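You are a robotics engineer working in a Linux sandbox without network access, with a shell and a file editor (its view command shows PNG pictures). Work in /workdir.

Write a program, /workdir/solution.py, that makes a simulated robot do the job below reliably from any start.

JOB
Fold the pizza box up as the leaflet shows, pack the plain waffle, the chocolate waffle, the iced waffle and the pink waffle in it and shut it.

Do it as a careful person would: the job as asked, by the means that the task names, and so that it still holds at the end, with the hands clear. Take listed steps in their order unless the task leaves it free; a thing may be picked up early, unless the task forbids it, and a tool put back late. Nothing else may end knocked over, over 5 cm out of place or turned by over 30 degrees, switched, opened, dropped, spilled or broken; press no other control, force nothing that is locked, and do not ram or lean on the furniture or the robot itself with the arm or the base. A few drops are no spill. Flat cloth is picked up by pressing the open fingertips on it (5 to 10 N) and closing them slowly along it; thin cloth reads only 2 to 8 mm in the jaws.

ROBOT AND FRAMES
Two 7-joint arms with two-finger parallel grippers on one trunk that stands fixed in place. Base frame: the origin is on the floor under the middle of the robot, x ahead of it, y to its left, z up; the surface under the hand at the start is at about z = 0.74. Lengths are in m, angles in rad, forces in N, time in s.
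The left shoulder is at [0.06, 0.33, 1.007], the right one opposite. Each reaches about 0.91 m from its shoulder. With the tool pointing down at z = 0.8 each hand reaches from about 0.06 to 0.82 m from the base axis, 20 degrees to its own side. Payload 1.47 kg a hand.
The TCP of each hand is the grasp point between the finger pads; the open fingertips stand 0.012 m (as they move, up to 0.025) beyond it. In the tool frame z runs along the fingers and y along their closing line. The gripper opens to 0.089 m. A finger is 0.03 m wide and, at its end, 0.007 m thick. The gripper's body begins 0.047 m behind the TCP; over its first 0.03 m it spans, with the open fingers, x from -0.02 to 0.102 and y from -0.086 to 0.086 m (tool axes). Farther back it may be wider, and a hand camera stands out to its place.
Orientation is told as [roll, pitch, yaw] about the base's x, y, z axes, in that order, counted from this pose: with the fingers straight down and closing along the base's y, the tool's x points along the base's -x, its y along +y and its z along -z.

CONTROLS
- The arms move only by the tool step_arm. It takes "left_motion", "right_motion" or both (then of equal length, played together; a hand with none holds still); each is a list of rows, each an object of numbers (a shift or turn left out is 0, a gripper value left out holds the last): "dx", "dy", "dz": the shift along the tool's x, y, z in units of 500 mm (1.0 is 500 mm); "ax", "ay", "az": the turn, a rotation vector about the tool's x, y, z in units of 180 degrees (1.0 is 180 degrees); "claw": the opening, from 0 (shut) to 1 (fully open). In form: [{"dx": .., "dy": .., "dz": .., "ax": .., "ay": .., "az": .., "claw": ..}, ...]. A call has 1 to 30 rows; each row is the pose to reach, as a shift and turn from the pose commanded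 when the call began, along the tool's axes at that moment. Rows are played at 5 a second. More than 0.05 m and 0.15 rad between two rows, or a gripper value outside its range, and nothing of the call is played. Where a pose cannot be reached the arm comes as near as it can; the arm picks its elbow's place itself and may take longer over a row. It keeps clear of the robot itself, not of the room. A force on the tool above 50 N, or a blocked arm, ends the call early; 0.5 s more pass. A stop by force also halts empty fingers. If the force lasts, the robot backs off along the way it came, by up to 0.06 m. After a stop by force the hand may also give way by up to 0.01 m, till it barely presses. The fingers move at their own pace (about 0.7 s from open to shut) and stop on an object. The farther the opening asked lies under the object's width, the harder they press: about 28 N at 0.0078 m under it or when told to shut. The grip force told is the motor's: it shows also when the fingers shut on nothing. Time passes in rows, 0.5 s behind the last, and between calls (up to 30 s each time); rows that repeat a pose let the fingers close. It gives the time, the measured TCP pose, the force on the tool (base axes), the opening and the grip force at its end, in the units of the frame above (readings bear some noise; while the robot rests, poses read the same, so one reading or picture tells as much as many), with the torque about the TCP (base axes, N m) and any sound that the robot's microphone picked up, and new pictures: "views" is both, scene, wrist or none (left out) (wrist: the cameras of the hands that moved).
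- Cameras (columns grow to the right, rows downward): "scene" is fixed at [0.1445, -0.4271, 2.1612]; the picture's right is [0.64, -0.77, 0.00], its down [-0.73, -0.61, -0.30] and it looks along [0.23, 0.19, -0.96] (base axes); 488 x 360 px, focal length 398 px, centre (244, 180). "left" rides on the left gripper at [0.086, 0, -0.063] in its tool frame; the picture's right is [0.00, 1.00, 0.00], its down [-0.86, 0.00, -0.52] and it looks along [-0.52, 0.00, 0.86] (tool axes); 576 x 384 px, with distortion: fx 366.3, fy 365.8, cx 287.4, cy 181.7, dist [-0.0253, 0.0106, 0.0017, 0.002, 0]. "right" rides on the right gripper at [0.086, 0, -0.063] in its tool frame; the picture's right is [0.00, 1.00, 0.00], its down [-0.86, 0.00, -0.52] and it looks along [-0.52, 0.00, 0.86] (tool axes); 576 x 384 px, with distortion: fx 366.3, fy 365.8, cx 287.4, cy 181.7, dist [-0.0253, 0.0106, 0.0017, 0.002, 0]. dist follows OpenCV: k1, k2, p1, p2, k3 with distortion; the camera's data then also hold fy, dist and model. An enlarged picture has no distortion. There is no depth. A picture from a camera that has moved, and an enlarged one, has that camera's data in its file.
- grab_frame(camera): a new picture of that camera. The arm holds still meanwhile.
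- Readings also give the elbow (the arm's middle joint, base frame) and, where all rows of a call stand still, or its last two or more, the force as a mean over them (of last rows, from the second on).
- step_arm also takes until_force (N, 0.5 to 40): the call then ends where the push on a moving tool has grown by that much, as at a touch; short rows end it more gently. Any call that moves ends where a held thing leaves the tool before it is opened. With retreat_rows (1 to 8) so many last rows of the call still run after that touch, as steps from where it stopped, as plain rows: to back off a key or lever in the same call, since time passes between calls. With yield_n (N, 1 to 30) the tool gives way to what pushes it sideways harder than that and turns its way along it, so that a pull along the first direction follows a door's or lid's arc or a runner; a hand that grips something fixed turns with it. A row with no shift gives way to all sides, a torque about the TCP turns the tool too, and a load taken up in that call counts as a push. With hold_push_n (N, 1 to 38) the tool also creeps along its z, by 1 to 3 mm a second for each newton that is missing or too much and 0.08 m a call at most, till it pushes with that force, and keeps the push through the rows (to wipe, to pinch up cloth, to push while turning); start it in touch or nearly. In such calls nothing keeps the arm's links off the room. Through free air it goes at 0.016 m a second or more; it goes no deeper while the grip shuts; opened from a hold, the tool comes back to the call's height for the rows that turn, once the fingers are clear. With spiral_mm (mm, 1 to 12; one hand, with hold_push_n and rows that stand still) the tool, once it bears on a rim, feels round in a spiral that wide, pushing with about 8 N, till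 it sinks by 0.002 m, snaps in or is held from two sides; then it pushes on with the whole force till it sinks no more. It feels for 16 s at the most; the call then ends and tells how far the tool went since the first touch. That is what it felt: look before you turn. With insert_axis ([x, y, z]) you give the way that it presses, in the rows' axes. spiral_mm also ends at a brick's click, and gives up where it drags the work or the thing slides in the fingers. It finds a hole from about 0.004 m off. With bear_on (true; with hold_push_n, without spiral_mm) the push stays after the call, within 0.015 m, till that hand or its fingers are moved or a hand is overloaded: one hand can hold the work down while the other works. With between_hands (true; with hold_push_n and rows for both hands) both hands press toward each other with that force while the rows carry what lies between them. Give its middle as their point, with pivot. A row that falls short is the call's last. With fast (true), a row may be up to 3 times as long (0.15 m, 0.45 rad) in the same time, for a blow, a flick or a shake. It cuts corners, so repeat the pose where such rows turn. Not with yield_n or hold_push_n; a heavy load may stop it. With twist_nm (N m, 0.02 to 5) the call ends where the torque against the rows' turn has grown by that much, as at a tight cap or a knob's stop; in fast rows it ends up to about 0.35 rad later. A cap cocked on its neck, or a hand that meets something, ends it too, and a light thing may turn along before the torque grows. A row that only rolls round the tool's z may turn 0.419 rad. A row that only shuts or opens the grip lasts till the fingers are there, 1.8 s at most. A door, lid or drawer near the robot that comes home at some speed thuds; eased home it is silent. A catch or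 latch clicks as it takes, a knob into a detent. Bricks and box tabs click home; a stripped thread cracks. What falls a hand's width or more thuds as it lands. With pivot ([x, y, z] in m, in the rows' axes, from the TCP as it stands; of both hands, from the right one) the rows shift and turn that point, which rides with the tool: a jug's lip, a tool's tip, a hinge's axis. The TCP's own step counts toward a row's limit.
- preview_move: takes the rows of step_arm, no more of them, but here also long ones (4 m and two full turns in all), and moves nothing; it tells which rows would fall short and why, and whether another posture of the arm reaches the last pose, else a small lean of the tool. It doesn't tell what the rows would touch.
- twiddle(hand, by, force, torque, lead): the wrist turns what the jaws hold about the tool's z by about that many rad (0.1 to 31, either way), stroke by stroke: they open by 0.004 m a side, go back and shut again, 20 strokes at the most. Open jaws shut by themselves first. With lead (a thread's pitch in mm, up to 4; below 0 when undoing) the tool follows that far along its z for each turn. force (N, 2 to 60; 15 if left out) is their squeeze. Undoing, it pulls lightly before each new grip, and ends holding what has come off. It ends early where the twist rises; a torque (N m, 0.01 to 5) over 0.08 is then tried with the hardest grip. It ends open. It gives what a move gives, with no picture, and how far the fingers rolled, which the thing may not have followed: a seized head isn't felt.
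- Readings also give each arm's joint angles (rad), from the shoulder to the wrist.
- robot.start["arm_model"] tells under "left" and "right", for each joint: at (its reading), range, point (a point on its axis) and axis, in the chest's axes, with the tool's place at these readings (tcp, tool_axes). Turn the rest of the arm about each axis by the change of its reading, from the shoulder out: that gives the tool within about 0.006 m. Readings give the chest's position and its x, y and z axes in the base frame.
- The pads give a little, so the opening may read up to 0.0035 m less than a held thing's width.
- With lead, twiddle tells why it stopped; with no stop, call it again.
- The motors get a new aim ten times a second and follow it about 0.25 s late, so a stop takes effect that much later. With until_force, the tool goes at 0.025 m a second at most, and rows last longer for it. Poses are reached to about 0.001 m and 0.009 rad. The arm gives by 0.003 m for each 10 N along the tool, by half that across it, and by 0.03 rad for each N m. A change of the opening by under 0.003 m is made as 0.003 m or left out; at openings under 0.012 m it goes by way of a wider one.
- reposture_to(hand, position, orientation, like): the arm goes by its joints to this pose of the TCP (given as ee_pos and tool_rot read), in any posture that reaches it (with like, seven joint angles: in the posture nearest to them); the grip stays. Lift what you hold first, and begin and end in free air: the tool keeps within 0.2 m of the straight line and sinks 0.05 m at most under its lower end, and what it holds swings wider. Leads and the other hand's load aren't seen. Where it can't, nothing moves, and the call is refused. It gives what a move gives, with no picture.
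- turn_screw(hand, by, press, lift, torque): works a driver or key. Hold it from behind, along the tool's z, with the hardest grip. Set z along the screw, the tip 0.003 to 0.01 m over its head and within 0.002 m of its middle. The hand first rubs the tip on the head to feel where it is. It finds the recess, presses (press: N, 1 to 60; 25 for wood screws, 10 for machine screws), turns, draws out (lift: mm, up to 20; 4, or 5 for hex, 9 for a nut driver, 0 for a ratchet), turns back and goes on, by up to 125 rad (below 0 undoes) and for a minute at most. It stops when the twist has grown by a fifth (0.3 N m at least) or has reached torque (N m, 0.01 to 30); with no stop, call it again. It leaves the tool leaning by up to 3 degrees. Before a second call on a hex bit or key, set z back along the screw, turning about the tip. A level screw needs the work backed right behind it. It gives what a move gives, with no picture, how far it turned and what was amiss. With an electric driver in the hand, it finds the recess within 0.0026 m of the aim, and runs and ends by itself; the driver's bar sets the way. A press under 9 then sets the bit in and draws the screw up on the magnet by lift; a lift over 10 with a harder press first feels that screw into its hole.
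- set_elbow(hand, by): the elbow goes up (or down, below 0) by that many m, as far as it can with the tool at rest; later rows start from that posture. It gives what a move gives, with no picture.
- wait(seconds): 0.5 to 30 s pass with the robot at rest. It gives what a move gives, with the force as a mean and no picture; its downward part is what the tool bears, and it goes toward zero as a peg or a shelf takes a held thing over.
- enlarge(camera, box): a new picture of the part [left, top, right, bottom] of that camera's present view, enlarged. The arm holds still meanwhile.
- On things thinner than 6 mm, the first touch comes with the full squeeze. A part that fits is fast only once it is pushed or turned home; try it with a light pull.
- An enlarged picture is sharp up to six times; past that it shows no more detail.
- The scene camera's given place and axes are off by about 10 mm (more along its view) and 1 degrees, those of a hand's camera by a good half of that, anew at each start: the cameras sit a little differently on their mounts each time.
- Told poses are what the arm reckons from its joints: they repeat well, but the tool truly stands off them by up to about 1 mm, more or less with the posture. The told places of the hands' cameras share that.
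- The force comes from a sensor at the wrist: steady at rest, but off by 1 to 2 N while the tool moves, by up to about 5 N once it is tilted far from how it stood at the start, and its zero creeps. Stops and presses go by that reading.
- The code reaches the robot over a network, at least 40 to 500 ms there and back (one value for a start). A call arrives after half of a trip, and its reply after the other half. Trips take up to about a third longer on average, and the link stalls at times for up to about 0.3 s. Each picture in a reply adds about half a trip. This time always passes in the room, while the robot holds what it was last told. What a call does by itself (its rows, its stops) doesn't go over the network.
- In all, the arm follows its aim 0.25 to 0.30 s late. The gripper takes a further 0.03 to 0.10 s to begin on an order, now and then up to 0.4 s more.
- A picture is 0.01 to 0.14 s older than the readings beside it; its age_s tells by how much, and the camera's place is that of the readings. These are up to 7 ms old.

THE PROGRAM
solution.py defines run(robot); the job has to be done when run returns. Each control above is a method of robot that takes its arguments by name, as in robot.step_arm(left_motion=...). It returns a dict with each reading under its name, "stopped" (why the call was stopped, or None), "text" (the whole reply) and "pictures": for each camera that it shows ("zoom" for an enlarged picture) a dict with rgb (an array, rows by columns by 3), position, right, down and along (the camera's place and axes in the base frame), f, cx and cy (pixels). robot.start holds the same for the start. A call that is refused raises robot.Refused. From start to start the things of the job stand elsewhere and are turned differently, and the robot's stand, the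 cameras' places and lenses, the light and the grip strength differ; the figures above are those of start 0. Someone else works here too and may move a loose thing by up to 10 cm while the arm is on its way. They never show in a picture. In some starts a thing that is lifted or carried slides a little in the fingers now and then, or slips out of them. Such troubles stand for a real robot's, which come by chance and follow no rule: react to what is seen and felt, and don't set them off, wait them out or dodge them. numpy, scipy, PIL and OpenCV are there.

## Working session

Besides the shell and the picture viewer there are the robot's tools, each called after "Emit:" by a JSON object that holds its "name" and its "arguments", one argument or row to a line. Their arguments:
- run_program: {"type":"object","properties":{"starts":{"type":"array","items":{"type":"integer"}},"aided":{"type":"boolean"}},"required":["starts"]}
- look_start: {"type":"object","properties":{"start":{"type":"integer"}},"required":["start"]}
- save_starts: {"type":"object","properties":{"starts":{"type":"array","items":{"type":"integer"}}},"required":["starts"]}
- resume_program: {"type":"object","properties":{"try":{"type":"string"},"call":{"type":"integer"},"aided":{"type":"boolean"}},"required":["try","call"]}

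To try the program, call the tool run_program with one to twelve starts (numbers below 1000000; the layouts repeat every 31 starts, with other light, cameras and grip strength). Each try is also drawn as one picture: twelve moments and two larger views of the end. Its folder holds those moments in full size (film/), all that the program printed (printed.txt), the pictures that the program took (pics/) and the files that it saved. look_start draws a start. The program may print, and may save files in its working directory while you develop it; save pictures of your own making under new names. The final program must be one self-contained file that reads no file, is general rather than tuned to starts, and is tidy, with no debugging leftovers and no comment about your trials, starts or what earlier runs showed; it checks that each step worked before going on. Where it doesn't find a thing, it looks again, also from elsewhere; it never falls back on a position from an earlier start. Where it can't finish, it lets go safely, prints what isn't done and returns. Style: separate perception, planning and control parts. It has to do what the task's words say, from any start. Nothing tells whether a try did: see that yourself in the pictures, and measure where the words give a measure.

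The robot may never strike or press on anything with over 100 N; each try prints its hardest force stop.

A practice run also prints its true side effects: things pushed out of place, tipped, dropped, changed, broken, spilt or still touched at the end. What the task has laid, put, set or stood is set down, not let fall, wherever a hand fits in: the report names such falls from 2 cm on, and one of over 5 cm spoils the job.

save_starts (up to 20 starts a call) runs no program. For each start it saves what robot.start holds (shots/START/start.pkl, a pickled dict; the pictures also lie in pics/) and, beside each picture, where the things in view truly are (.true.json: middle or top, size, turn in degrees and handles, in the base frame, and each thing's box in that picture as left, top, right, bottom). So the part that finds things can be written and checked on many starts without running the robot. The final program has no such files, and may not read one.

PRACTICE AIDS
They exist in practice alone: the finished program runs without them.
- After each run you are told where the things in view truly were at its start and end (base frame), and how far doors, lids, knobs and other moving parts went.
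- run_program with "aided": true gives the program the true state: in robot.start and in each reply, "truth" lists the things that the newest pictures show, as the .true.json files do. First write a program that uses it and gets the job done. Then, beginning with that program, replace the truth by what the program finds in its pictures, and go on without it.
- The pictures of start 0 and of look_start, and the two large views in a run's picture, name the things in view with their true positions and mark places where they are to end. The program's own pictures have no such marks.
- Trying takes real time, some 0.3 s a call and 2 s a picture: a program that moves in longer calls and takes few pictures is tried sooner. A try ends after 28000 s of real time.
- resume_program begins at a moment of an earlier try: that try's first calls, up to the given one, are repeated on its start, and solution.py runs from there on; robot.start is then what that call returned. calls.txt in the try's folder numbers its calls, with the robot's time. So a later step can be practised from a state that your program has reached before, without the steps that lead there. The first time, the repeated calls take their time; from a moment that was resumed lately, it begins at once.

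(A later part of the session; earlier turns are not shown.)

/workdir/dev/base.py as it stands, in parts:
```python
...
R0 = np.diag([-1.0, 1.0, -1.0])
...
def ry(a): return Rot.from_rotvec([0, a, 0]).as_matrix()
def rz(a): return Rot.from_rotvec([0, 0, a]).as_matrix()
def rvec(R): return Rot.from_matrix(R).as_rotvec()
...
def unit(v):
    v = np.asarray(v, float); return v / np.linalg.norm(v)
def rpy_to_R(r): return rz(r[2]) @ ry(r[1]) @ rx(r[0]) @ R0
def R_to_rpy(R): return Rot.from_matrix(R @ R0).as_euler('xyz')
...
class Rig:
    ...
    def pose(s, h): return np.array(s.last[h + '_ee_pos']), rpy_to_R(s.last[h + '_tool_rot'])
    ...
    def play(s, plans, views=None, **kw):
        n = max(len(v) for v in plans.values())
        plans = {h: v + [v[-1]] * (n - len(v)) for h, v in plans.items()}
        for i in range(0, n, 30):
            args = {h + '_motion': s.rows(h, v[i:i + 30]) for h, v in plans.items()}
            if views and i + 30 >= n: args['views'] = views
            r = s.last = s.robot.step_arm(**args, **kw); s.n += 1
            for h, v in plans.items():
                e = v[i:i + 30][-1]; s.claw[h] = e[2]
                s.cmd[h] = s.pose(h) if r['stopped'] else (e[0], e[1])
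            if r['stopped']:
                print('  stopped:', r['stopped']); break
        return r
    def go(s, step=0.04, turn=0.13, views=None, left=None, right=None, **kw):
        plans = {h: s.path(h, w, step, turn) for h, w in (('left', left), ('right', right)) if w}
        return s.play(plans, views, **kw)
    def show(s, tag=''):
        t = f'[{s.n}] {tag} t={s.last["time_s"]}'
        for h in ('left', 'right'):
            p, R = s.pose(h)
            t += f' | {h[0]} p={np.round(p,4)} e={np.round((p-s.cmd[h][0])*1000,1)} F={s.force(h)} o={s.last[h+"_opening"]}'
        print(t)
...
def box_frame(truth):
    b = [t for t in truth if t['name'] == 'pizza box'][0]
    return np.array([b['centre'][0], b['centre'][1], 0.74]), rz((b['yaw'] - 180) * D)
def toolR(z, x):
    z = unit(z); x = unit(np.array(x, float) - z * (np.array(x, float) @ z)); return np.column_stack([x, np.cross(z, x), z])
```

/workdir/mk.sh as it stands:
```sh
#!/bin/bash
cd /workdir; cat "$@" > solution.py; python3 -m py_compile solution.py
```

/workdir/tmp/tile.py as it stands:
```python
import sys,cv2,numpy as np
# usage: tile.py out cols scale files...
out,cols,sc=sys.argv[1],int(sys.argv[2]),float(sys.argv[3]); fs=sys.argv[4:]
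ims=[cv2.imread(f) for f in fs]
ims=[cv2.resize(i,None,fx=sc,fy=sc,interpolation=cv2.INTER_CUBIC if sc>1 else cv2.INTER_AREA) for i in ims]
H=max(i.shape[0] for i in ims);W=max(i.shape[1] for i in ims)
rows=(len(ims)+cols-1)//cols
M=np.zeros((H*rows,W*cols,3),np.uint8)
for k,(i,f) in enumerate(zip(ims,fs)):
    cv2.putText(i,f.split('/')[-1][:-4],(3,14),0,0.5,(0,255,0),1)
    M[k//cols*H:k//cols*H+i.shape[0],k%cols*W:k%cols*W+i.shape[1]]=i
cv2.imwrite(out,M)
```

View /workdir/tmp/a.png

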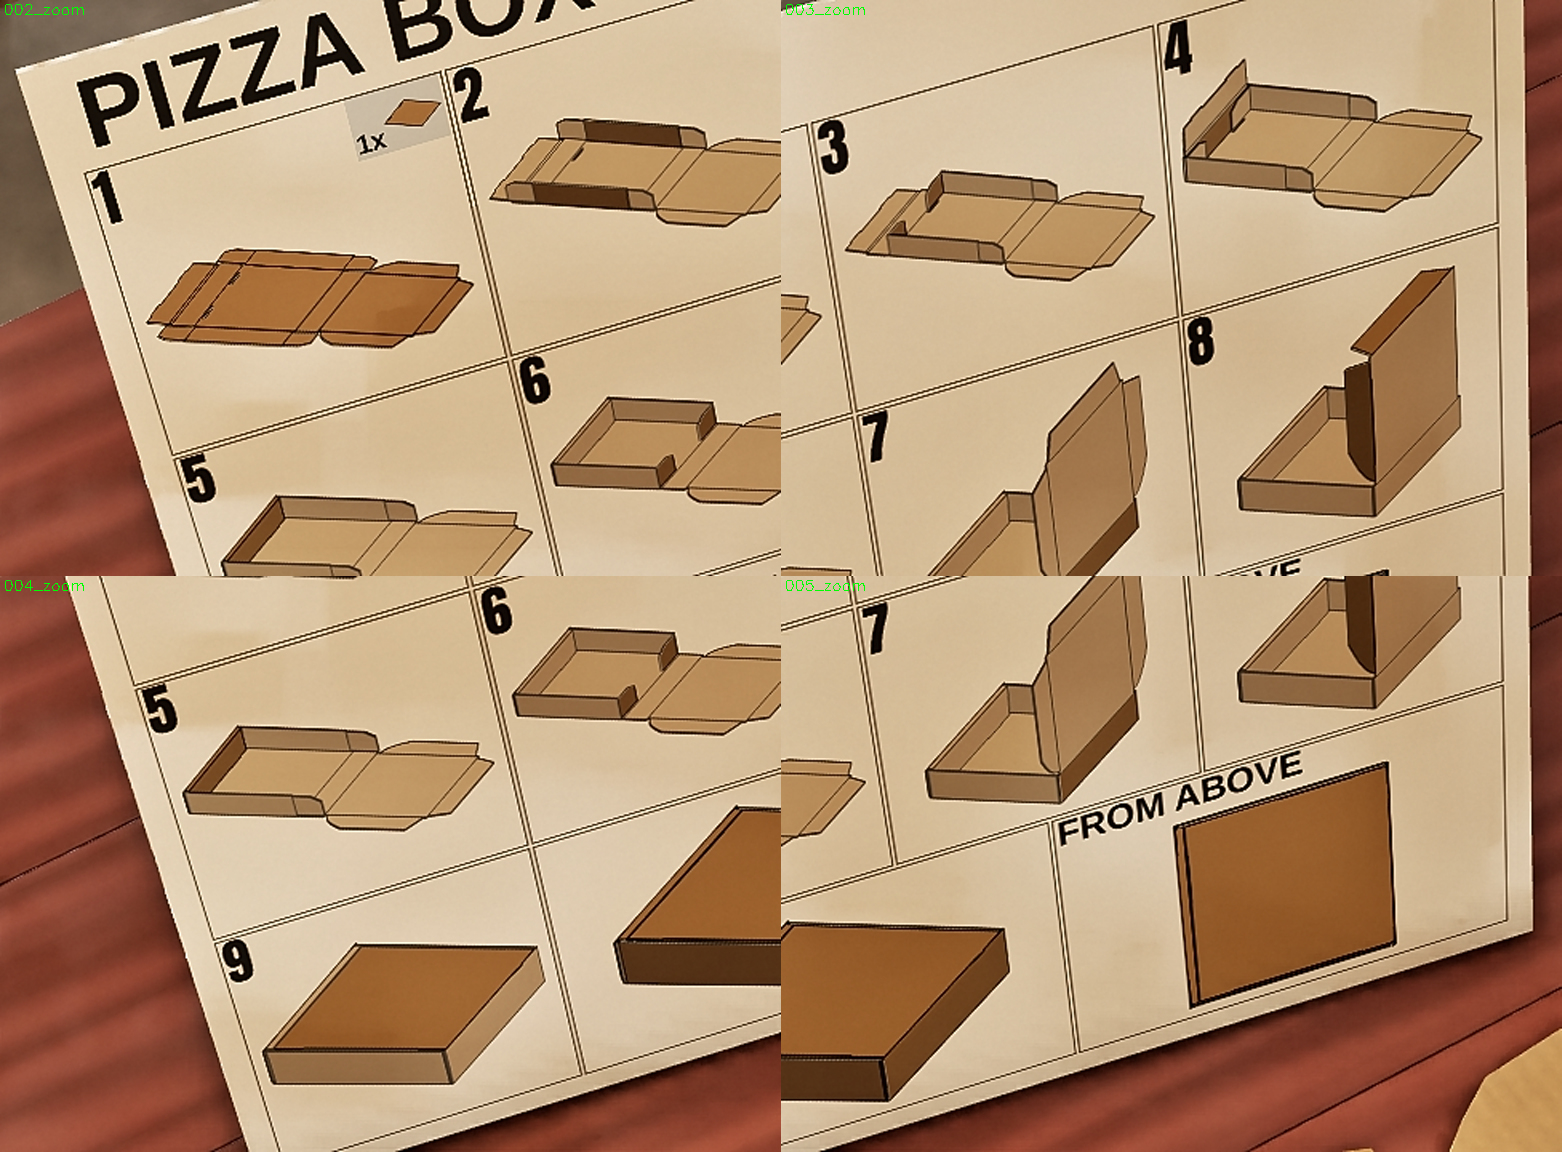

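```bash
cd /workdir; cat runs/005_start21/calls.txt | head -8; P=runs/005_start21/pics; python3 tmp/tile.py tmp/a.png 3 1 $P/00[1-3]_right.png $P/006_{left,scene}.png $P/019_right.png $P/009_zoom.png $P/018_zoom.png $P/030_zoom.png
```

```text
1 1.8 s step_arm
2 3.9 s step_arm
3 6.7 s step_arm
4 10.3 s step_arm
5 13.3 s step_arm
6 15.9 s step_arm
7 16.1 s grab_frame
8 16.5 s enlarge
```

View /workdir/tmp/a.png

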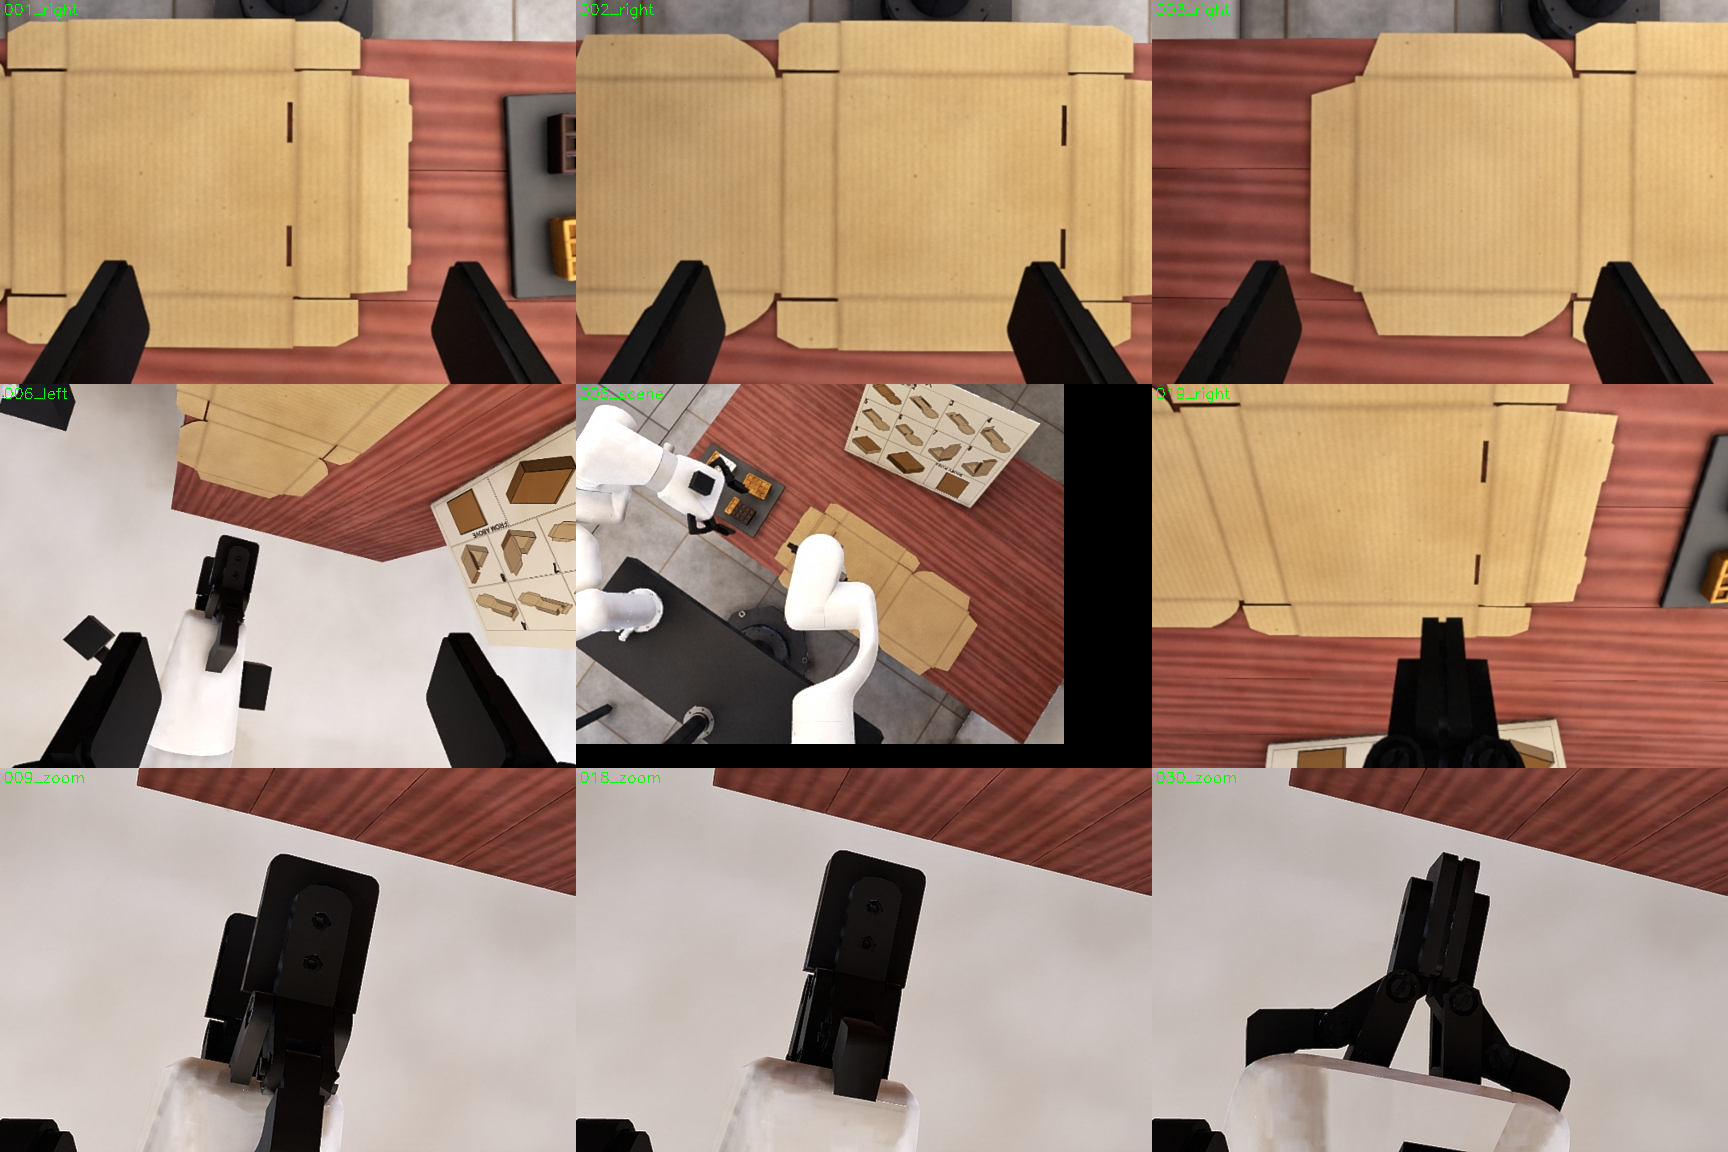

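```bash
cd /workdir; cat >> dev/base.py <<'E'

TIP = 0.025
def angles(r):
    return {t['name'][10:]: t['now'] for t in r.get('truth', []) if 'now' in t}
def boxpose(r):
    return [(t['centre'], t['yaw'], t['tilt']) for t in r.get('truth', []) if t['name'] == 'pizza box']
E
cat > dev/e2.py <<'E'
def run(robot):
    g = Rig(robot); o, B = box_frame(robot.start['truth'])
    W = lambda u, v, z: o + B @ np.array([u, v, z]) / 1000
    tcp = lambda tip, R: tip - R[:, 2] * TIP
    Rl = B @ rz(-90 * D) @ ry(-30 * D) @ R0     # leaning to the left, camera on the left
    Rr = B @ rz(90 * D) @ R0
    print(Rl, Rr)
    r = g.go(left=[(tcp(W(0, 70, 150), Rl), Rl, 0)], right=[(tcp(W(60, -100, 200), Rr), Rr, 0)]); g.show(); print(r['text'])
    r = g.go(left=[(None, None)] * 2, right=[(None, None)] * 2); g.show()
    for h in ('left', 'right'): g.cmd[h] = g.pose(h)
    r = g.go(left=[(tcp(W(0, 70, 20), Rl), Rl, 0)], right=[(tcp(W(165, -60, 100), Rr), Rr, 0), (tcp(W(165, -60, 12), Rr), Rr, 0)], views='both'); g.show()
    r = g.go(left=[(tcp(W(0, 70, -5), Rl), Rl, 0)], until_force=12, step=0.003); g.show('hold'); print(r['text'])
    r = g.go(right=[(tcp(W(165, -60, -5), Rr), Rr, 0)], until_force=2, step=0.001); g.show('table')
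    r = g.go(right=[(None, None)] * 2); g.show('rest')
    for k in range(4):
        r = g.go(right=[(g.cmd['right'][0] + [0, 0, 0.0005], None)] * 2); g.show('up')
    r = g.go(right=[(g.cmd['right'][0] + B @ [-0.015, 0, 0], None)], until_force=3, step=0.001, views='both'); g.show('edge'); print(r['text'])
    print(angles(r), boxpose(r))
E
./mk.sh dev/base.py dev/e2.py
```

```text
(no output)
```

Emit:
{"name": "run_program", "arguments": {
  "starts": [21],
  "aided": true
}}

```text
start 21: the program ran to its end; ended at 24 s after 11 calls; force stops 0; side effects: none; picture: runs/006_start21/film.png
truly, at the start (base frame, m): pizza box middle [0.503, -0.113, 0.741], turned 180.0 degrees; plain waffle middle [0.554, 0.261, 0.757], turned 6.0 degrees; pizza box inside top [0.503, -0.115, 0.743], turned 180.0 degrees; chocolate waffle middle [0.466, 0.256, 0.757], turned 1.0 degrees; iced waffle middle [0.547, 0.386, 0.757], turned -1.0 degrees; pink waffle middle [0.459, 0.381, 0.757], turned 5.0 degrees; pizza box right front ear middle [0.378, 0.02, 0.741], turned to -0.0 degrees (shut 90.0, open 0.0); waffle board middle [0.506, 0.321, 0.744], turned 3.0 degrees; pizza box right side middle [0.378, -0.113, 0.741], turned to 0.0 degrees (shut 90.0, open 0.0); pizza box front wall middle [0.503, 0.018, 0.741], turned to -0.0 degrees (shut 90.0, open 0.0); pizza box wall top middle [0.503, 0.045, 0.741], turned to 0.0 degrees (shut 90.0, open 0.0); pizza box inner wall middle [0.503, 0.072, 0.741], turned to 0.0 degrees (shut 90.0, open 0.0); pizza box right back ear middle [0.378, -0.243, 0.741], turned to 0.0 degrees (shut 90.0, open 0.0); pizza box back wall middle [0.503, -0.244, 0.741], turned to -0.0 degrees (shut 90.0, open 0.0);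 pizza box left front ear middle [0.629, 0.02, 0.741], turned to -0.0 degrees (shut 90.0, open 0.0); pizza box left side middle [0.629, -0.113, 0.741], turned to 0.0 degrees (shut 90.0, open 0.0)
truly, at the end (base frame, m): pizza box middle [0.503, -0.113, 0.741], turned 180.0 degrees; plain waffle middle [0.554, 0.261, 0.757], turned 6.0 degrees; pizza box inside top [0.503, -0.115, 0.743], turned 180.0 degrees; chocolate waffle middle [0.466, 0.256, 0.757], turned 1.0 degrees; pink waffle middle [0.459, 0.381, 0.757], turned 5.0 degrees; pizza box wall top middle [0.503, 0.045, 0.741], turned to 0.0 degrees (shut 90.0, open 0.0); pizza box front wall middle [0.503, 0.018, 0.741], turned to -0.0 degrees (shut 90.0, open 0.0); pizza box inner wall middle [0.503, 0.072, 0.741], turned to 0.0 degrees (shut 90.0, open 0.0); pizza box right front ear middle [0.378, 0.02, 0.741], turned to -0.0 degrees (shut 90.0, open 0.0); pizza box left front ear middle [0.629, 0.02, 0.741], turned to -0.0 degrees (shut 90.0, open 0.0); pizza box right side middle [0.378, -0.113, 0.741], turned to 0.0 degrees (shut 90.0, open 0.0); pizza box back wall middle [0.503, -0.244, 0.741], turned to -0.0 degrees (shut 90.0, open 0.0); pizza box left side middle [0.629, -0.113, 0.741], turned to 0.0 degrees (shut 90.0, open 0.0); pizza box right back ear middle [0.378, -0.243, 0.741], turned to 0.0 degrees (shut 90.0, open 0.0); pizza box left back ear middle [0.629, -0.243, 0.741], turned to 0.0 degrees (shut 90.0, open 0.0); pizza box lid middle [0.503, -0.369, 0.741], turned to 0.0 degrees (shut 90.0, open 0.0)
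truly, parts that move: pizza box right front ear turns from 90 (shut) to 0 (open) degrees: -0 at the start, -0 to -0 on the way, -0 at the end; pizza box right side turns from 90 (shut) to 0 (open) degrees: 0 at the start, 0 to 0 on the way, 0 at the end; pizza box front wall turns from 90 (shut) to 0 (open) degrees: -0 at the start, -0 to -0 on the way, -0 at the end; pizza box wall top turns from 90 (shut) to 0 (open) degrees: 0 at the start, 0 to 0 on the way, 0 at the end; pizza box inner wall turns from 90 (shut) to 0 (open) degrees: 0 at the start, 0 to 0 on the way, 0 at the end; pizza box right back ear turns from 90 (shut) to 0 (open) degrees: 0 at the start, 0 to 0 on the way, 0 at the end; pizza box back wall turns from 90 (shut) to 0 (open) degrees: -0 at the start, -0 to -0 on the way, -0 at the end; pizza box left front ear turns from 90 (shut) to 0 (open) degrees: -0 at the start, -0 to -0 on the way, -0 at the end
 22.4
right_joint angles: [2.595, -1.705, -0.84, 1.806, -1.532, 2.311, -3.06]
right_elbow: [0.3321, -0.45, 1.0019]
left joints allow a turn about the tool's z of: [0.0, -6.109]
chest position: [0.0, -0.0001, 1.0071]
chest axes: [[1.0, 0.0, 0.0], [0.0, 1.0, 0.0], [0.0, 0.0, 1.0]]
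[5] table t=14.3 | l p=[0.484  0.0429 0.8931] e=[-19.   73.4 136.4] F=[ 0.1 -0.2  0.1] o=0.0 | r p=[ 0.5158 -0.1689  0.9712] e=[-152.2    4.1  211.2] F=[0.3 0.  0.1] o=0.0
[6] rest t=15.4 | l p=[0.484  0.0429 0.8931] e=[-19.   73.4 136.4] F=[ 0.2 -0.1  0.2] o=0.0 | r p=[ 0.5158 -0.1689  0.9714] e=[-152.2    4.1  211.4] F=[0.2 0.  0.1] o=0.0
[7] up t=16.6 | l p=[0.484  0.0429 0.8931] e=[-19.   73.4 136.4] F=[0.1 0.  0.1] o=0.0 | r p=[ 0.5158 -0.1689  0.9713] e=[-152.2    4.1  210.8] F=[0.3 0.1 0.1] o=0.0
[8] up t=17.8 | l p=[0.4841 0.0429 0.8931] e=[-18.9  73.4 136.4] F=[ 0.2 -0.2 -0.1] o=0.0 | r p=[ 0.5155 -0.1687  0.9725] e=[-152.5    4.3  211.5] F=[ 0.   0.  -0.1] o=0.0
[9] up t=19.0 | l p=[0.4841 0.0429 0.8931] e=[-18.9  73.4 136.4] F=[ 0.2 -0.3 -0.1] o=0.0 | r p=[ 0.5155 -0.1687  0.9724] e=[-152.5    4.3  210.9] F=[0.1 0.  0. ] o=0.0
[10] up t=20.2 | l p=[0.484  0.0429 0.8931] e=[-19.   73.4 136.4] F=[ 0.4 -0.2 -0.1] o=0.0 | r p=[ 0.5157 -0.1687  0.9736] e=[-152.3    4.3  211.6] F=[ 0.2 -0.1 -0.1] o=0.0
[11] edge t=23.9 | l p=[0.484  0.0429 0.8931] e=[-19.   73.4 136.4] F=[ 0.3  0.  -0.1] o=0.0 | r p=[ 0.5023 -0.1625  0.9737] e=[-150.7   10.5  211.7] F=[0.2 0.  0.2] o=0.0
time_s: 23.9
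left_ee_pos: [0.484, 0.0429, 0.8931]
left_tool_rot: [-0.073, -0.433, -1.238]
left_ft_force: [0.3, 0.0, -0.1]
left_ft_torque: [0.01, 0.04, -0.02]
left_opening: 0.0
left_grasp_force: 22.3
left_joint angles: [2.344, -1.803, -1.253, 2.162, -1.557, 1.524, -3.065]
left_elbow: [0.2972, 0.5021, 0.956]
right_ee_pos: [0.5023, -0.1625, 0.9737]
right_tool_rot: [0.003, 0.0, 1.143]
right_ft_force: [0.2, 0.0, 0.2]
right_ft_torque: [0.0, 0.04, 0.0]
right_opening: 0.0
right_grasp_force: 22.5
right_joint angles: [2.56, -1.726, -0.878, 1.878, -1.508, 2.276, -3.018]
right_elbow: [0.329, -0.4579, 0.9951]
right joints allow a turn about the tool's z of: [6.109, 0.0]
chest position: [0.0, -0.0001, 1.0071]
chest axes: [[1.0, 0.0, 0.0], [0.0, 1.0, 0.0], [0.0, 0.0, 1.0]]
{'wall top': 0.0, 'front wall': -0.0, 'inner wall': 0.0, 'right front ear': -0.0, 'left front ear': -0.0, 'right side': 0.0, 'back wall': -0.0, 'left side': 0.0, 'right back ear': 0.0, 'left back ear': 0.0, 'lid': 0.0} [([0.503, -0.113, 0.741], 180.0, 0)]
```

```bash
cd /workdir; R=$(ls -d runs/* | tail -1); echo $R; grep -v "^chest\|_elbow\|torque" $R/printed.txt | cut -c1-260; ls $R/pics/*.png
```

```text
runs/006_start21
[[-1.92296269e-16  1.00000000e+00  1.11022302e-16]
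 [ 8.66025404e-01  2.22044605e-16 -5.00000000e-01]
 [-5.00000000e-01  0.00000000e+00 -8.66025404e-01]] [[-2.22044605e-16 -1.00000000e+00  0.00000000e+00]
 [-1.00000000e+00  2.22044605e-16  0.00000000e+00]
 [ 0.00000000e+00  0.00000000e+00 -1.00000000e+00]]
[1]  t=4.7 | l p=[0.482  0.055  0.9444] e=[-21.   85.5  32.7] F=[-0.1  0.2  0.1] o=0.0205 | r p=[ 0.5167 -0.1689  0.9876] e=[-46.3  44.1  22.6] F=[0.2 0.2 0.1] o=0.0205
time_s: 4.7
left_ee_pos: [0.482, 0.055, 0.9444]
left_tool_rot: [-0.079, -0.415, -1.18]
left_ft_force: [-0.1, 0.2, 0.1]
left_opening: 0.0205
left_grasp_force: 0.1
left_joint angles: [2.232, -1.375, -1.304, 2.149, -1.222, 1.26, -3.058]
right_ee_pos: [0.5167, -0.1689, 0.9876]
right_tool_rot: [0.005, -0.002, 1.143]
right_ft_force: [0.2, 0.2, 0.1]
right_opening: 0.0205
right_grasp_force: 0.0
right_joint angles: [2.595, -1.709, -0.84, 1.806, -1.536, 2.311, -3.061]
right hand out of reach, approached as far as the arm can: row 10 (row 10: joint 7 at its end (1 is at the shoulder); short by 0.009 m and 0.07 rad)
left joints allow a turn about the tool's z of: [0.0, -6.283]
right joints allow a turn about the tool's z of: [6.109, 0.0]
[2]  t=6.1 | l p=[0.4822 0.0555 0.9445] e=[-20.8  86.   32.8] F=[-0.2  0.2  0.1] o=0.0 | r p=[ 0.5163 -0.1686  0.9881] e=[-46.7  44.4  23.1] F=[ 0.1 -0.1  0.2] o=0.0
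[3]  t=7.1 | l p=[0.4859 0.0407 0.9166] e=[-17.1  71.2 134.9] F=[0.1 0.2 0.4] o=0.0 | r p=[ 0.5162 -0.1686  0.9887] e=[-151.8    4.4  211.7] F=[0. 0. 0.] o=0.0
[4] hold t=10.1 | l p=[0.484 0.043 0.893] e=[-19.   73.5 136.3] F=[ 0.1 -0.2  0.1] o=0.0 | r p=[ 0.5162 -0.1684  0.9886] e=[-151.8    4.6  211.6] F=[ 0.1  0.  -0.1] o=0.0
time_s: 10.1
left_ee_pos: [0.484, 0.043, 0.893]
left_tool_rot: [-0.073, -0.433, -1.238]
left_ft_force: [0.1, -0.2, 0.1]
left_opening: 0.0
left_grasp_force: 22.3
left_joint angles: [2.344, -1.803, -1.253, 2.162, -1.557, 1.524, -3.065]
right_ee_pos: [0.5162, -0.1684, 0.9886]
right_tool_rot: [0.003, 0.0, 1.143]
right_ft_force: [0.1, 0.0, -0.1]
right_opening: 0.0
right_grasp_force: 22.4
right_joint angles: [2.595, -1.705, -0.84, 1.806, -1.532, 2.311, -3.06]
left joints allow a turn about the tool's z of: [0.0, -6.109]
[5] table t=14.3 | l p=[0.484  0.0429 0.8931] e=[-19.   73.4 136.4] F=[ 0.1 -0.2  0.1] o=0.0 | r p=[ 0.5158 -0.1689  0.9712] e=[-152.2    4.1  211.2] F=[0.3 0.  0.1] o=0.0
[6] rest t=15.4 | l p=[0.484  0.0429 0.8931] e=[-19.   73.4 136.4] F=[ 0.2 -0.1  0.2] o=0.0 | r p=[ 0.5158 -0.1689  0.9714] e=[-152.2    4.1  211.4] F=[0.2 0.  0.1] o=0.0
[7] up t=16.6 | l p=[0.484  0.0429 0.8931] e=[-19.   73.4 136.4] F=[0.1 0.  0.1] o=0.0 | r p=[ 0.5158 -0.1689  0.9713] e=[-152.2    4.1  210.8] F=[0.3 0.1 0.1] o=0.0
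[8] up t=17.8 | l p=[0.4841 0.0429 0.8931] e=[-18.9  73.4 136.4] F=[ 0.2 -0.2 -0.1] o=0.0 | r p=[ 0.5155 -0.1687  0.9725] e=[-152.5    4.3  211.5] F=[ 0.   0.  -0.1] o=0.0
[9] up t=19.0 | l p=[0.4841 0.0429 0.8931] e=[-18.9  73.4 136.4] F=[ 0.2 -0.3 -0.1] o=0.0 | r p=[ 0.5155 -0.1687  0.9724] e=[-152.5    4.3  210.9] F=[0.1 0.  0. ] o=0.0
[10] up t=20.2 | l p=[0.484  0.0429 0.8931] e=[-19.   73.4 136.4] F=[ 0.4 -0.2 -0.1] o=0.0 | r p=[ 0.5157 -0.1687  0.9736] e=[-152.3    4.3  211.6] F=[ 0.2 -0.1 -0.1] o=0.0
[11] edge t=23.9 | l p=[0.484  0.0429 0.8931] e=[-19.   73.4 136.4] F=[ 0.3  0.  -0.1] o=0.0 | r p=[ 0.5023 -0.1625  0.9737] e=[-150.7   10.5  211.7] F=[0.2 0.  0.2] o=0.0
time_s: 23.9
left_ee_pos: [0.484, 0.0429, 0.8931]
left_tool_rot: [-0.073, -0.433, -1.238]
left_ft_force: [0.3, 0.0, -0.1]
left_opening: 0.0
left_grasp_force: 22.3
left_joint angles: [2.344, -1.803, -1.253, 2.162, -1.557, 1.524, -3.065]
right_ee_pos: [0.5023, -0.1625, 0.9737]
right_tool_rot: [0.003, 0.0, 1.143]
right_ft_force: [0.2, 0.0, 0.2]
right_opening: 0.0
right_grasp_force: 22.5
right_joint angles: [2.56, -1.726, -0.878, 1.878, -1.508, 2.276, -3.018]
right joints allow a turn about the tool's z of: [6.109, 0.0]
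{'wall top': 0.0, 'front wall': -0.0, 'inner wall': 0.0, 'right front ear': -0.0, 'left front ear': -0.0, 'right side': 0.0, 'back wall': -0.0, 'left side': 0.0, 'right back ear': 0.0, 'left back ear': 0.0, 'lid': 0.0} [([0.503, -0.113, 0.741], 180.0, 0)]
runs/006_start21/pics/000_left.png
runs/006_start21/pics/000_right.png
runs/006_start21/pics/000_scene.png
runs/006_start21/pics/004_left.png
runs/006_start21/pics/004_right.png
runs/006_start21/pics/004_scene.png
runs/006_start21/pics/014_right.png
runs/006_start21/pics/014_scene.png
```

```bash
cd /workdir; cat > dev/kin.py <<'E'

class Chain:
    def __init__(s, start, hand):
        m = start['arm_model'][hand]
        A = np.array(start['chest axes']).T; c = np.array(start['chest position'])
        s.q0 = np.array(m['at']); s.lo, s.hi = np.array(m['range']).T
        s.pt = np.array(m['point']) @ A.T + c
        s.ax = np.array([unit(a) for a in m['axis']]) @ A.T
        s.tcp = A @ m['tcp'] + c
        s.R = Rot.from_matrix(A @ np.array(m['tool_axes']).T).as_matrix()
        s.K = np.array([[[0, -a[2], a[1]], [a[2], 0, -a[0]], [-a[1], a[0], 0]] for a in s.ax]); s.K2 = s.K @ s.K
        s.side = 1 if hand == 'left' else -1
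    def fk(s, q):
        d = q - s.q0
        Rs = np.eye(3) + np.sin(d)[:, None, None] * s.K + (1 - np.cos(d))[:, None, None] * s.K2
        R = np.eye(3); t = np.zeros(3); P = np.empty((7, 3)); A = np.empty((7, 3))
        for i in range(7):
            P[i] = R @ s.pt[i] + t; A[i] = R @ s.ax[i]
            R = R @ Rs[i]; t = P[i] - R @ s.pt[i]
        return R @ s.tcp + t, R @ s.R, P, A
    def ik(s, p, R, q, rest=None, iters=60, gain=0.2):
        q = np.array(q, float)
        for k in range(iters):
            x, S, P, A = s.fk(q)
            e = np.r_[p - x, 0.3 * rvec(R @ S.T)]
            J = np.vstack([np.cross(A, x - P).T, 0.3 * A.T])
            Ji = J.T @ np.linalg.inv(J @ J.T + 1e-4 * np.eye(6))
            dq = Ji @ e
            if rest is not None and k < iters - 8: dq += (np.eye(7) - Ji @ J) @ (rest - q) * gain
            m = np.abs(dq).max()
            if m > 0.3: dq *= 0.3 / m
            q = np.clip(q + dq, s.lo + 0.02, s.hi - 0.02)
            if m < 1e-4: break
        return q, np.linalg.norm(e)
E
cat > tmp/k1.py <<'E'
exec(open('dev/base.py').read()); exec(open('dev/kin.py').read())
import pickle
np.set_printoptions(precision=2,suppress=True,linewidth=200)
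s=pickle.load(open('shots/21/start.pkl','rb'))
for h,q,p,r in (('left',[2.344, -1.803, -1.253, 2.162, -1.557, 1.524, -3.065],[0.484, 0.043, 0.893],[-0.073, -0.433, -1.238]),('right',[2.595, -1.705, -0.84, 1.806, -1.532, 2.311, -3.06],[0.5162, -0.1684, 0.9886],[0.003, 0.0, 1.143])):
    c=Chain(s,h); x,R,P,A=c.fk(np.array(q)); print((x-p)*1000,rvec(R@rpy_to_R(r).T))
    x,R,P,A=c.fk(np.zeros(7)); print(np.round(x,4)*1000,R,P*1000,A,sep='\n')
for i in range(0,31,4):
    s=pickle.load(open(f'shots/{i}/start.pkl','rb')); print(s['left_joint angles'],s['left_ee_pos'],s['right_joint angles'],s['right_ee_pos'],s['chest position'])
E
python3 tmp/k1.py
```

```text
[ 0.57 -0.02  0.05] [-0.  0.  0.]
[ -41.1  330.  1889.5]
[[-1.  0.  0.]
 [-0. -1. -0.]
 [ 0. -0.  1.]]
[[  60.07  329.89 1007.1 ]
 [  60.07  329.89 1007.1 ]
 [  60.07  329.92 1300.16]
 [ 112.55  329.92 1300.06]
 [  34.95  329.95 1642.58]
 [  34.95  329.95 1642.58]
 [ -41.02  329.97 1739.65]]
[[ 0.  0. -1.]
 [ 0.  1.  0.]
 [-0. -0. -1.]
 [ 0.  1. -0.]
 [ 0. -0. -1.]
 [-0.  1. -0.]
 [-0.  0. -1.]]
[-0.2  -0.49  0.03] [0. 0. 0.]
[ -41.1 -330.  1889.4]
[[-1. -0. -0.]
 [ 0. -1. -0.]
 [-0. -0.  1.]]
[[  59.93 -330.11 1007.1 ]
 [  59.93 -330.11 1007.1 ]
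 [  59.98 -330.08 1300.11]
 [ 112.44 -330.08 1300.14]
 [  34.94 -330.11 1642.6 ]
 [  34.94 -330.11 1642.6 ]
 [ -41.13 -330.05 1739.65]]
[[ 0.  0.  1.]
 [ 0.  1.  0.]
 [ 0. -0.  1.]
 [ 0.  1.  0.]
 [ 0.  0.  1.]
 [ 0.  1. -0.]
 [-0. -0.  1.]]
[1.134, -0.443, -0.726, 2.033, -0.291, 1.456, -2.648] [0.4379, 0.2446, 1.0761] [1.452, -0.351, -0.876, 2.065, -0.278, 1.318, -2.463] [0.4369, -0.1528, 1.0329] [-0.0001, 0.0, 1.0072]
[0.674, -0.305, -0.265, 2.208, -0.084, 1.23, -2.693] [0.4229, 0.1873, 1.0132] [1.508, -0.264, -1.278, 2.066, -0.276, 1.166, -2.791] [0.5086, -0.2705, 0.9809] [0.0, -0.0001, 1.007]
[0.658, -0.384, -0.288, 2.246, -0.112, 1.267, -2.717] [0.4107, 0.213, 1.0214] [1.456, -0.478, -0.857, 2.065, -0.361, 1.414, -2.424] [0.4267, -0.1797, 1.0543] [0.0001, 0.0, 1.0069]
[1.424, -0.838, -0.785, 2.18, -0.555, 1.621, -2.339] [0.3859, 0.2565, 1.0663] [0.628, -0.162, 0.072, 1.915, 0.012, 1.388, -2.445] [0.3881, -0.0497, 1.0716] [0.0, 0.0002, 1.007]
[1.29, -0.536, -1.073, 2.155, -0.487, 1.295, -2.717] [0.471, 0.3244, 0.9979] [1.058, -0.421, -0.389, 2.096, -0.155, 1.44, -2.421] [0.3677, -0.1336, 1.0783] [-0.0001, 0.0001, 1.007]
[0.679, -0.264, -0.251, 2.201, -0.07, 1.197, -2.683] [0.428, 0.1741, 1.0032] [1.454, -0.339, -0.901, 2.138, -0.281, 1.232, -2.464] [0.4371, -0.1526, 1.004] [0.0001, 0.0, 1.0069]
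[-0.389, -0.183, 0.176, 2.07, 0.033, 1.255, 2.911] [0.4759, 0.414, 1.0244] [0.159, 0.265, 0.45, 1.527, -0.117, 1.375, -2.522] [0.5307, -0.0486, 1.0392] [0.0001, -0.0002, 1.007]
[1.401, -0.295, -1.108, 2.124, -0.286, 1.168, -2.716] [0.488, 0.2464, 0.9817] [1.41, -0.515, -0.874, 2.215, -0.405, 1.297, -2.421] [0.421, -0.1924, 1.0077] [-0.0001, -0.0001, 1.0069]
```

```bash
cd /workdir; cat > tmp/ortho.py <<'E'
import pickle,json,numpy as np,cv2,sys
def proj(c,P):
    d=P-c['position']; z=d@c['along']; x=d@c['right']/z; y=d@c['down']/z
    if 'dist' in c and c['dist'] is not None:
        k1,k2,p1,p2,k3=c['dist']; r=x*x+y*y; f=1+k1*r+k2*r*r+k3*r**3
        x,y=x*f+2*p1*x*y+p2*(r+2*x*x),y*f+p1*(r+2*y*y)+2*p2*x*y
    return c['f']*x+c['cx'],c.get('fy',c['f'])*y+c['cy']
if __name__=='__main__':
  ims=[]
  for i in range(31):
    s=pickle.load(open(f'shots/{i}/start.pkl','rb')); c=s['pictures']['scene']
    X,Y=np.meshgrid(np.arange(1.15,0.2,-0.004),np.arange(0.6,-0.85,-0.004),indexing='ij')
    u,v=proj(c,np.dstack([X,Y,X*0+0.74]))
    im=cv2.remap(c['rgb'][:,:,::-1].copy(),u.astype('f4'),v.astype('f4'),cv2.INTER_LINEAR)
    for x in (0.4,0.6,0.8,1.0): cv2.line(im,(0,int((1.15-x)/.004)),(400,int((1.15-x)/.004)),(255,255,0),1)
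    for y in (-0.4,0,0.4): cv2.line(im,(int((0.6-y)/.004),0),(int((0.6-y)/.004),400),(255,255,0),1)
    cv2.putText(im,str(i),(5,25),0,0.8,(0,255,0),2); ims.append(im)
  ims+=[ims[0]*0]*4
  cv2.imwrite('tmp/a.png',np.vstack([np.hstack(ims[r*5:r*5+5]) for r in range(7)]))
E
python3 tmp/ortho.py
```

```text
(no output)
```

View /workdir/tmp/a.png

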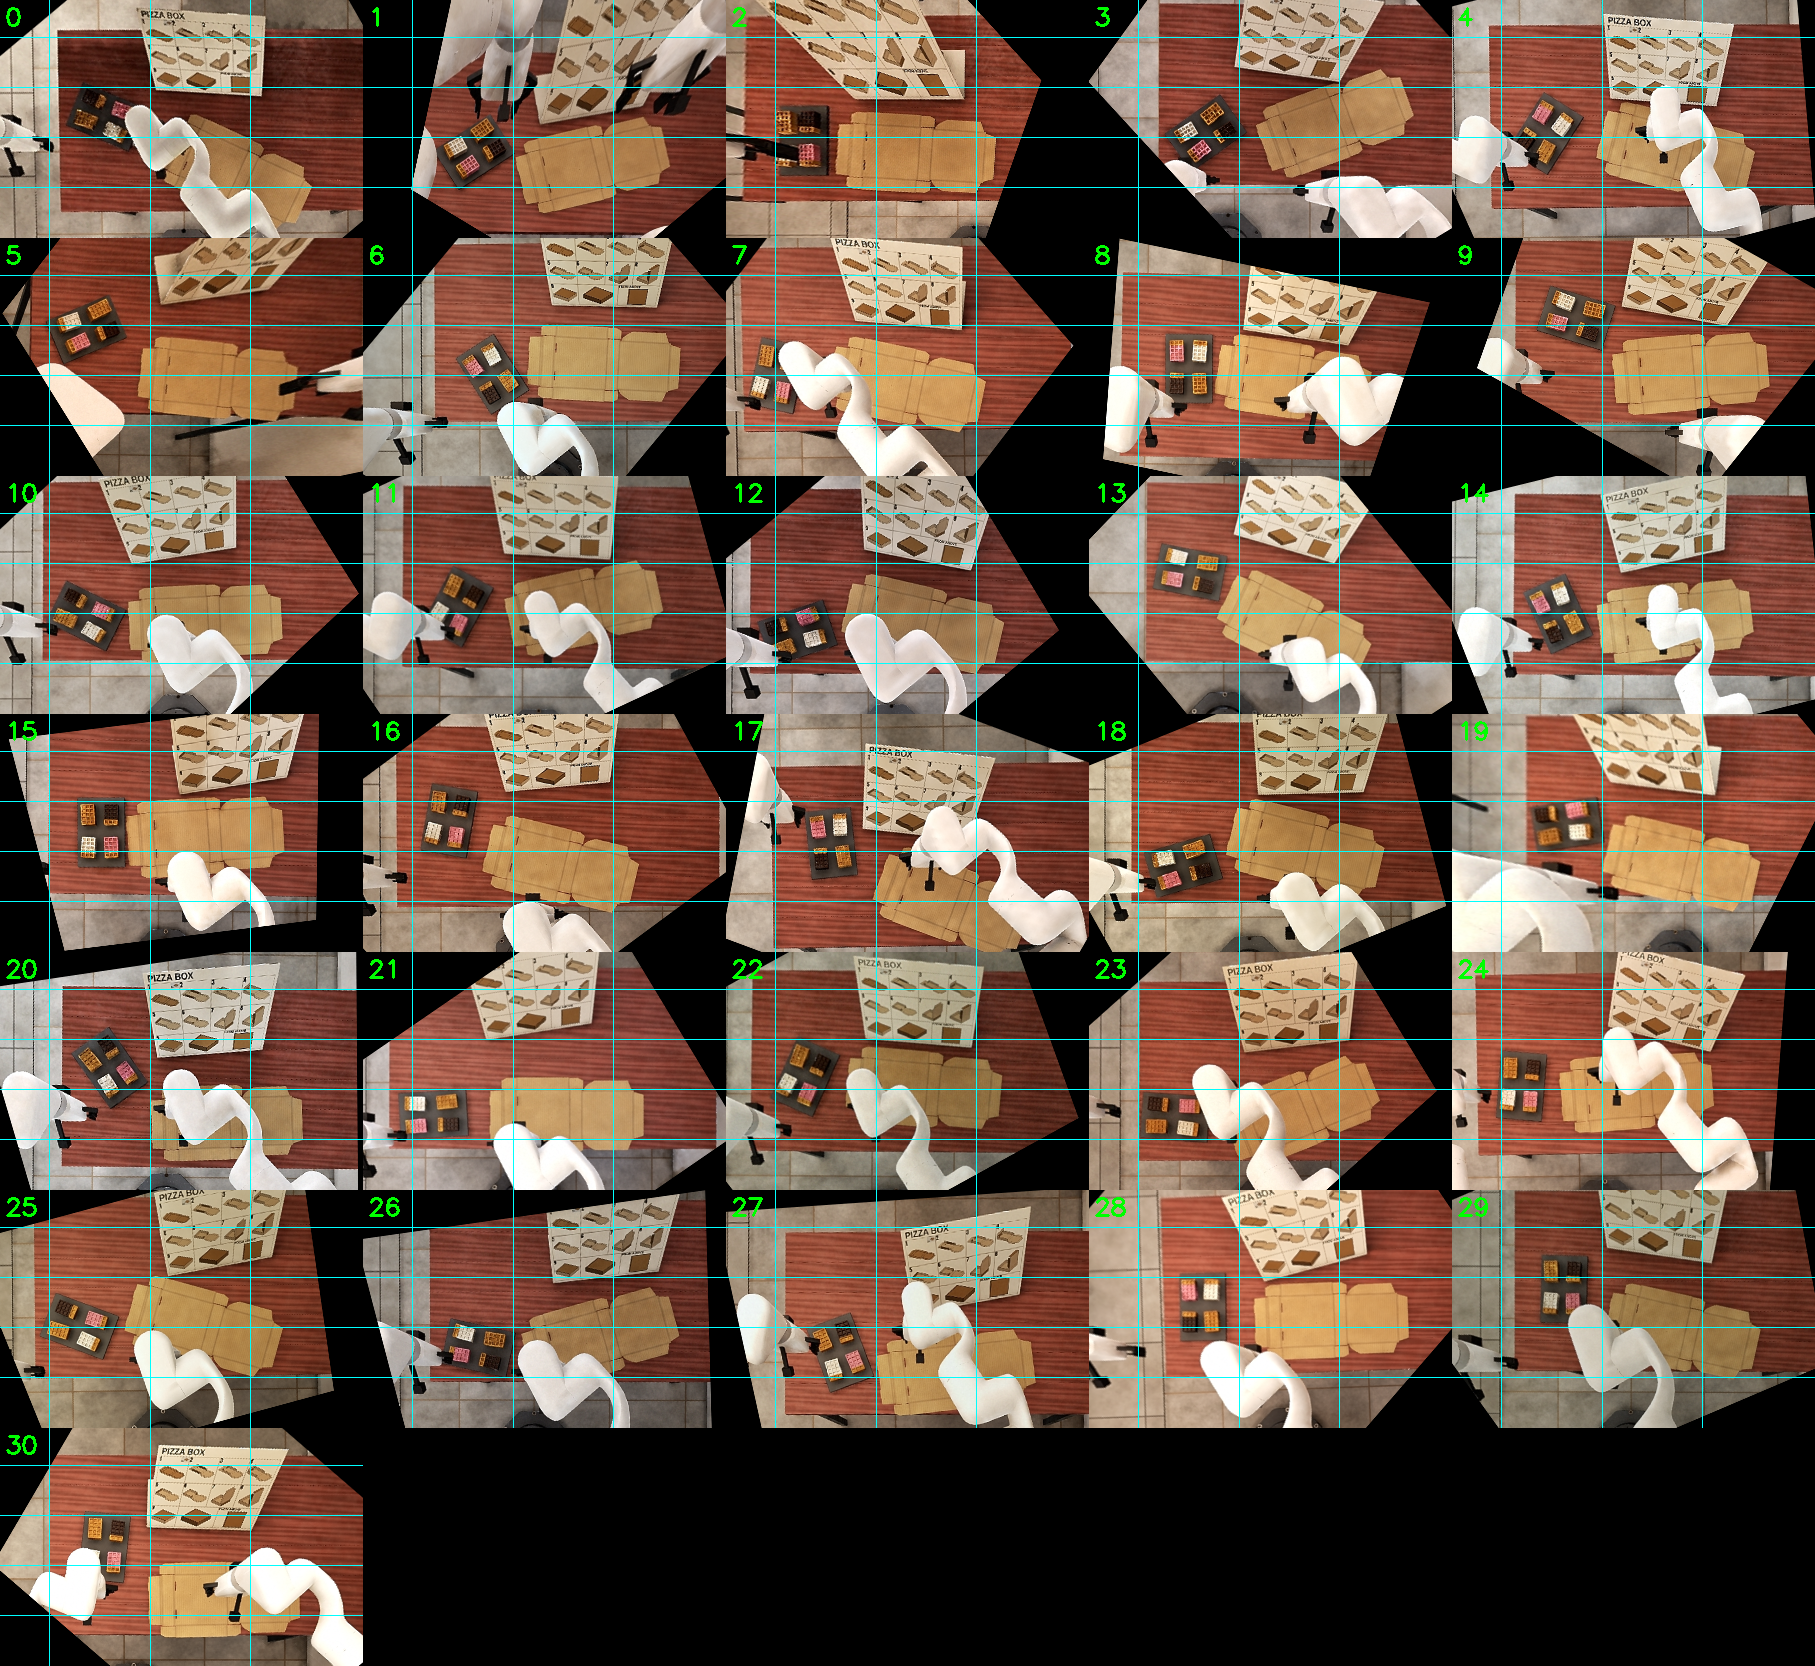

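```bash
cd /workdir; cat >> dev/kin.py <<'E'

REST = np.array([0.5, 0.0, 0.0, 1.5, 0.0, 1.3, 0.0])
def solve(ch, p, R, q=None):
    best = None
    for q7 in (-2, 0, 2):
        for q1, q3 in ((0.5, 0), (0.0, 0.6)):
            seed = np.array([q1, 0.2, q3, 1.4, 0, 1.2, q7])
            rest = seed.copy(); rest[6] = 0
            qq, e = ch.ik(p, R, seed, None)
            cost = e * 1000 + abs(qq[2]) * 0.3 + abs(qq[4]) * 0.3 + max(0, abs(qq[6]) - 2.5) * 3
            if best is None or cost < best[0]: best = (cost, qq, e)
    return best[1], best[2]
def posture(g, h, p, R, q=None):
    if not hasattr(g, 'chain'): g.chain = {k: Chain(g.robot.start, k) for k in ('left', 'right')}
    if q is None: q, e = solve(g.chain[h], p, R)
    r = g.last = g.robot.reposture_to(hand=h, position=[float(x) for x in p], orientation=[float(x) for x in R_to_rpy(R)], like=[float(x) for x in q]); g.n += 1
    g.cmd[h] = (np.array(p), R)
    print('  posture', h, np.round(q, 2), r[h + '_joint angles'], r['stopped'])
    return r
E
python3 - <<'E'
s=open('/workdir/dev/base.py').read()
s=s.replace("""            if r['stopped']:
                print('  stopped:', r['stopped']); break""","""            notes = [l for l in r['text'].split('\\n') if not l.startswith(('time_s', 'left_', 'right_', 'chest', 'left joints', 'right joints'))]
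            if notes: print('  note:', notes)
            for h in plans:
                if any(l.startswith(h + ' hand out of reach') for l in notes): s.cmd[h] = s.pose(h)
            if r['stopped']: break""")
open('/workdir/dev/base.py','w').write(s)
E
cat > dev/e2.py <<'E'
def run(robot):
    g = Rig(robot); o, B = box_frame(robot.start['truth'])
    W = lambda u, v, z: o + B @ np.array([u, v, z]) / 1000
    tcp = lambda tip, R: tip - R[:, 2] * TIP
    Rl = toolR(B @ [0, -0.5, -0.866], B @ [1, 0, 0])
    Rr = B @ rz(90 * D) @ R0
    Rr = toolR(B @ [0, 0, -1], B @ [0, -1, 0])
    posture(g, 'right', tcp(W(60, -160, 200), Rr), Rr); g.show()
    posture(g, 'left', tcp(W(0, 70, 150), Rl), Rl); g.show()
    r = g.go(left=[(None, None, 0)] * 2, right=[(None, None, 0)] * 2); g.show()
    r = g.go(left=[(tcp(W(0, 70, 20), Rl), Rl, 0)], right=[(tcp(W(165, -60, 100), Rr), Rr, 0), (tcp(W(165, -60, 12), Rr), Rr, 0)], views='both'); g.show()
    r = g.go(left=[(tcp(W(0, 70, -5), Rl), Rl, 0)], until_force=12, step=0.003); g.show('hold')
    r = g.go(right=[(tcp(W(165, -60, -5), Rr), Rr, 0)], until_force=2, step=0.001); g.show('table')
    r = g.go(right=[(None, None)] * 2); g.show('rest')
    for k in range(3):
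        r = g.go(right=[(g.cmd['right'][0] + [0, 0, 0.0005], None)] * 2); g.show('up')
    r = g.go(right=[(g.cmd['right'][0] + B @ [-0.015, 0, 0], None)], until_force=3, step=0.001, views='both'); g.show('edge')
    print(angles(r), boxpose(r)); print(r['left_joint angles'], r['right_joint angles'])
E
./mk.sh dev/base.py dev/kin.py dev/e2.py
cat > last.sh <<'E'
#!/bin/bash
cd /workdir; R=$(ls -d runs/* | tail -1); echo $R $(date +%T); cut -c1-${1:-300} $R/printed.txt; ls $R/pics/*.png | xargs -n1 basename | tr '\n' ' '
E
chmod +x last.sh
```

```text
(no output)
```

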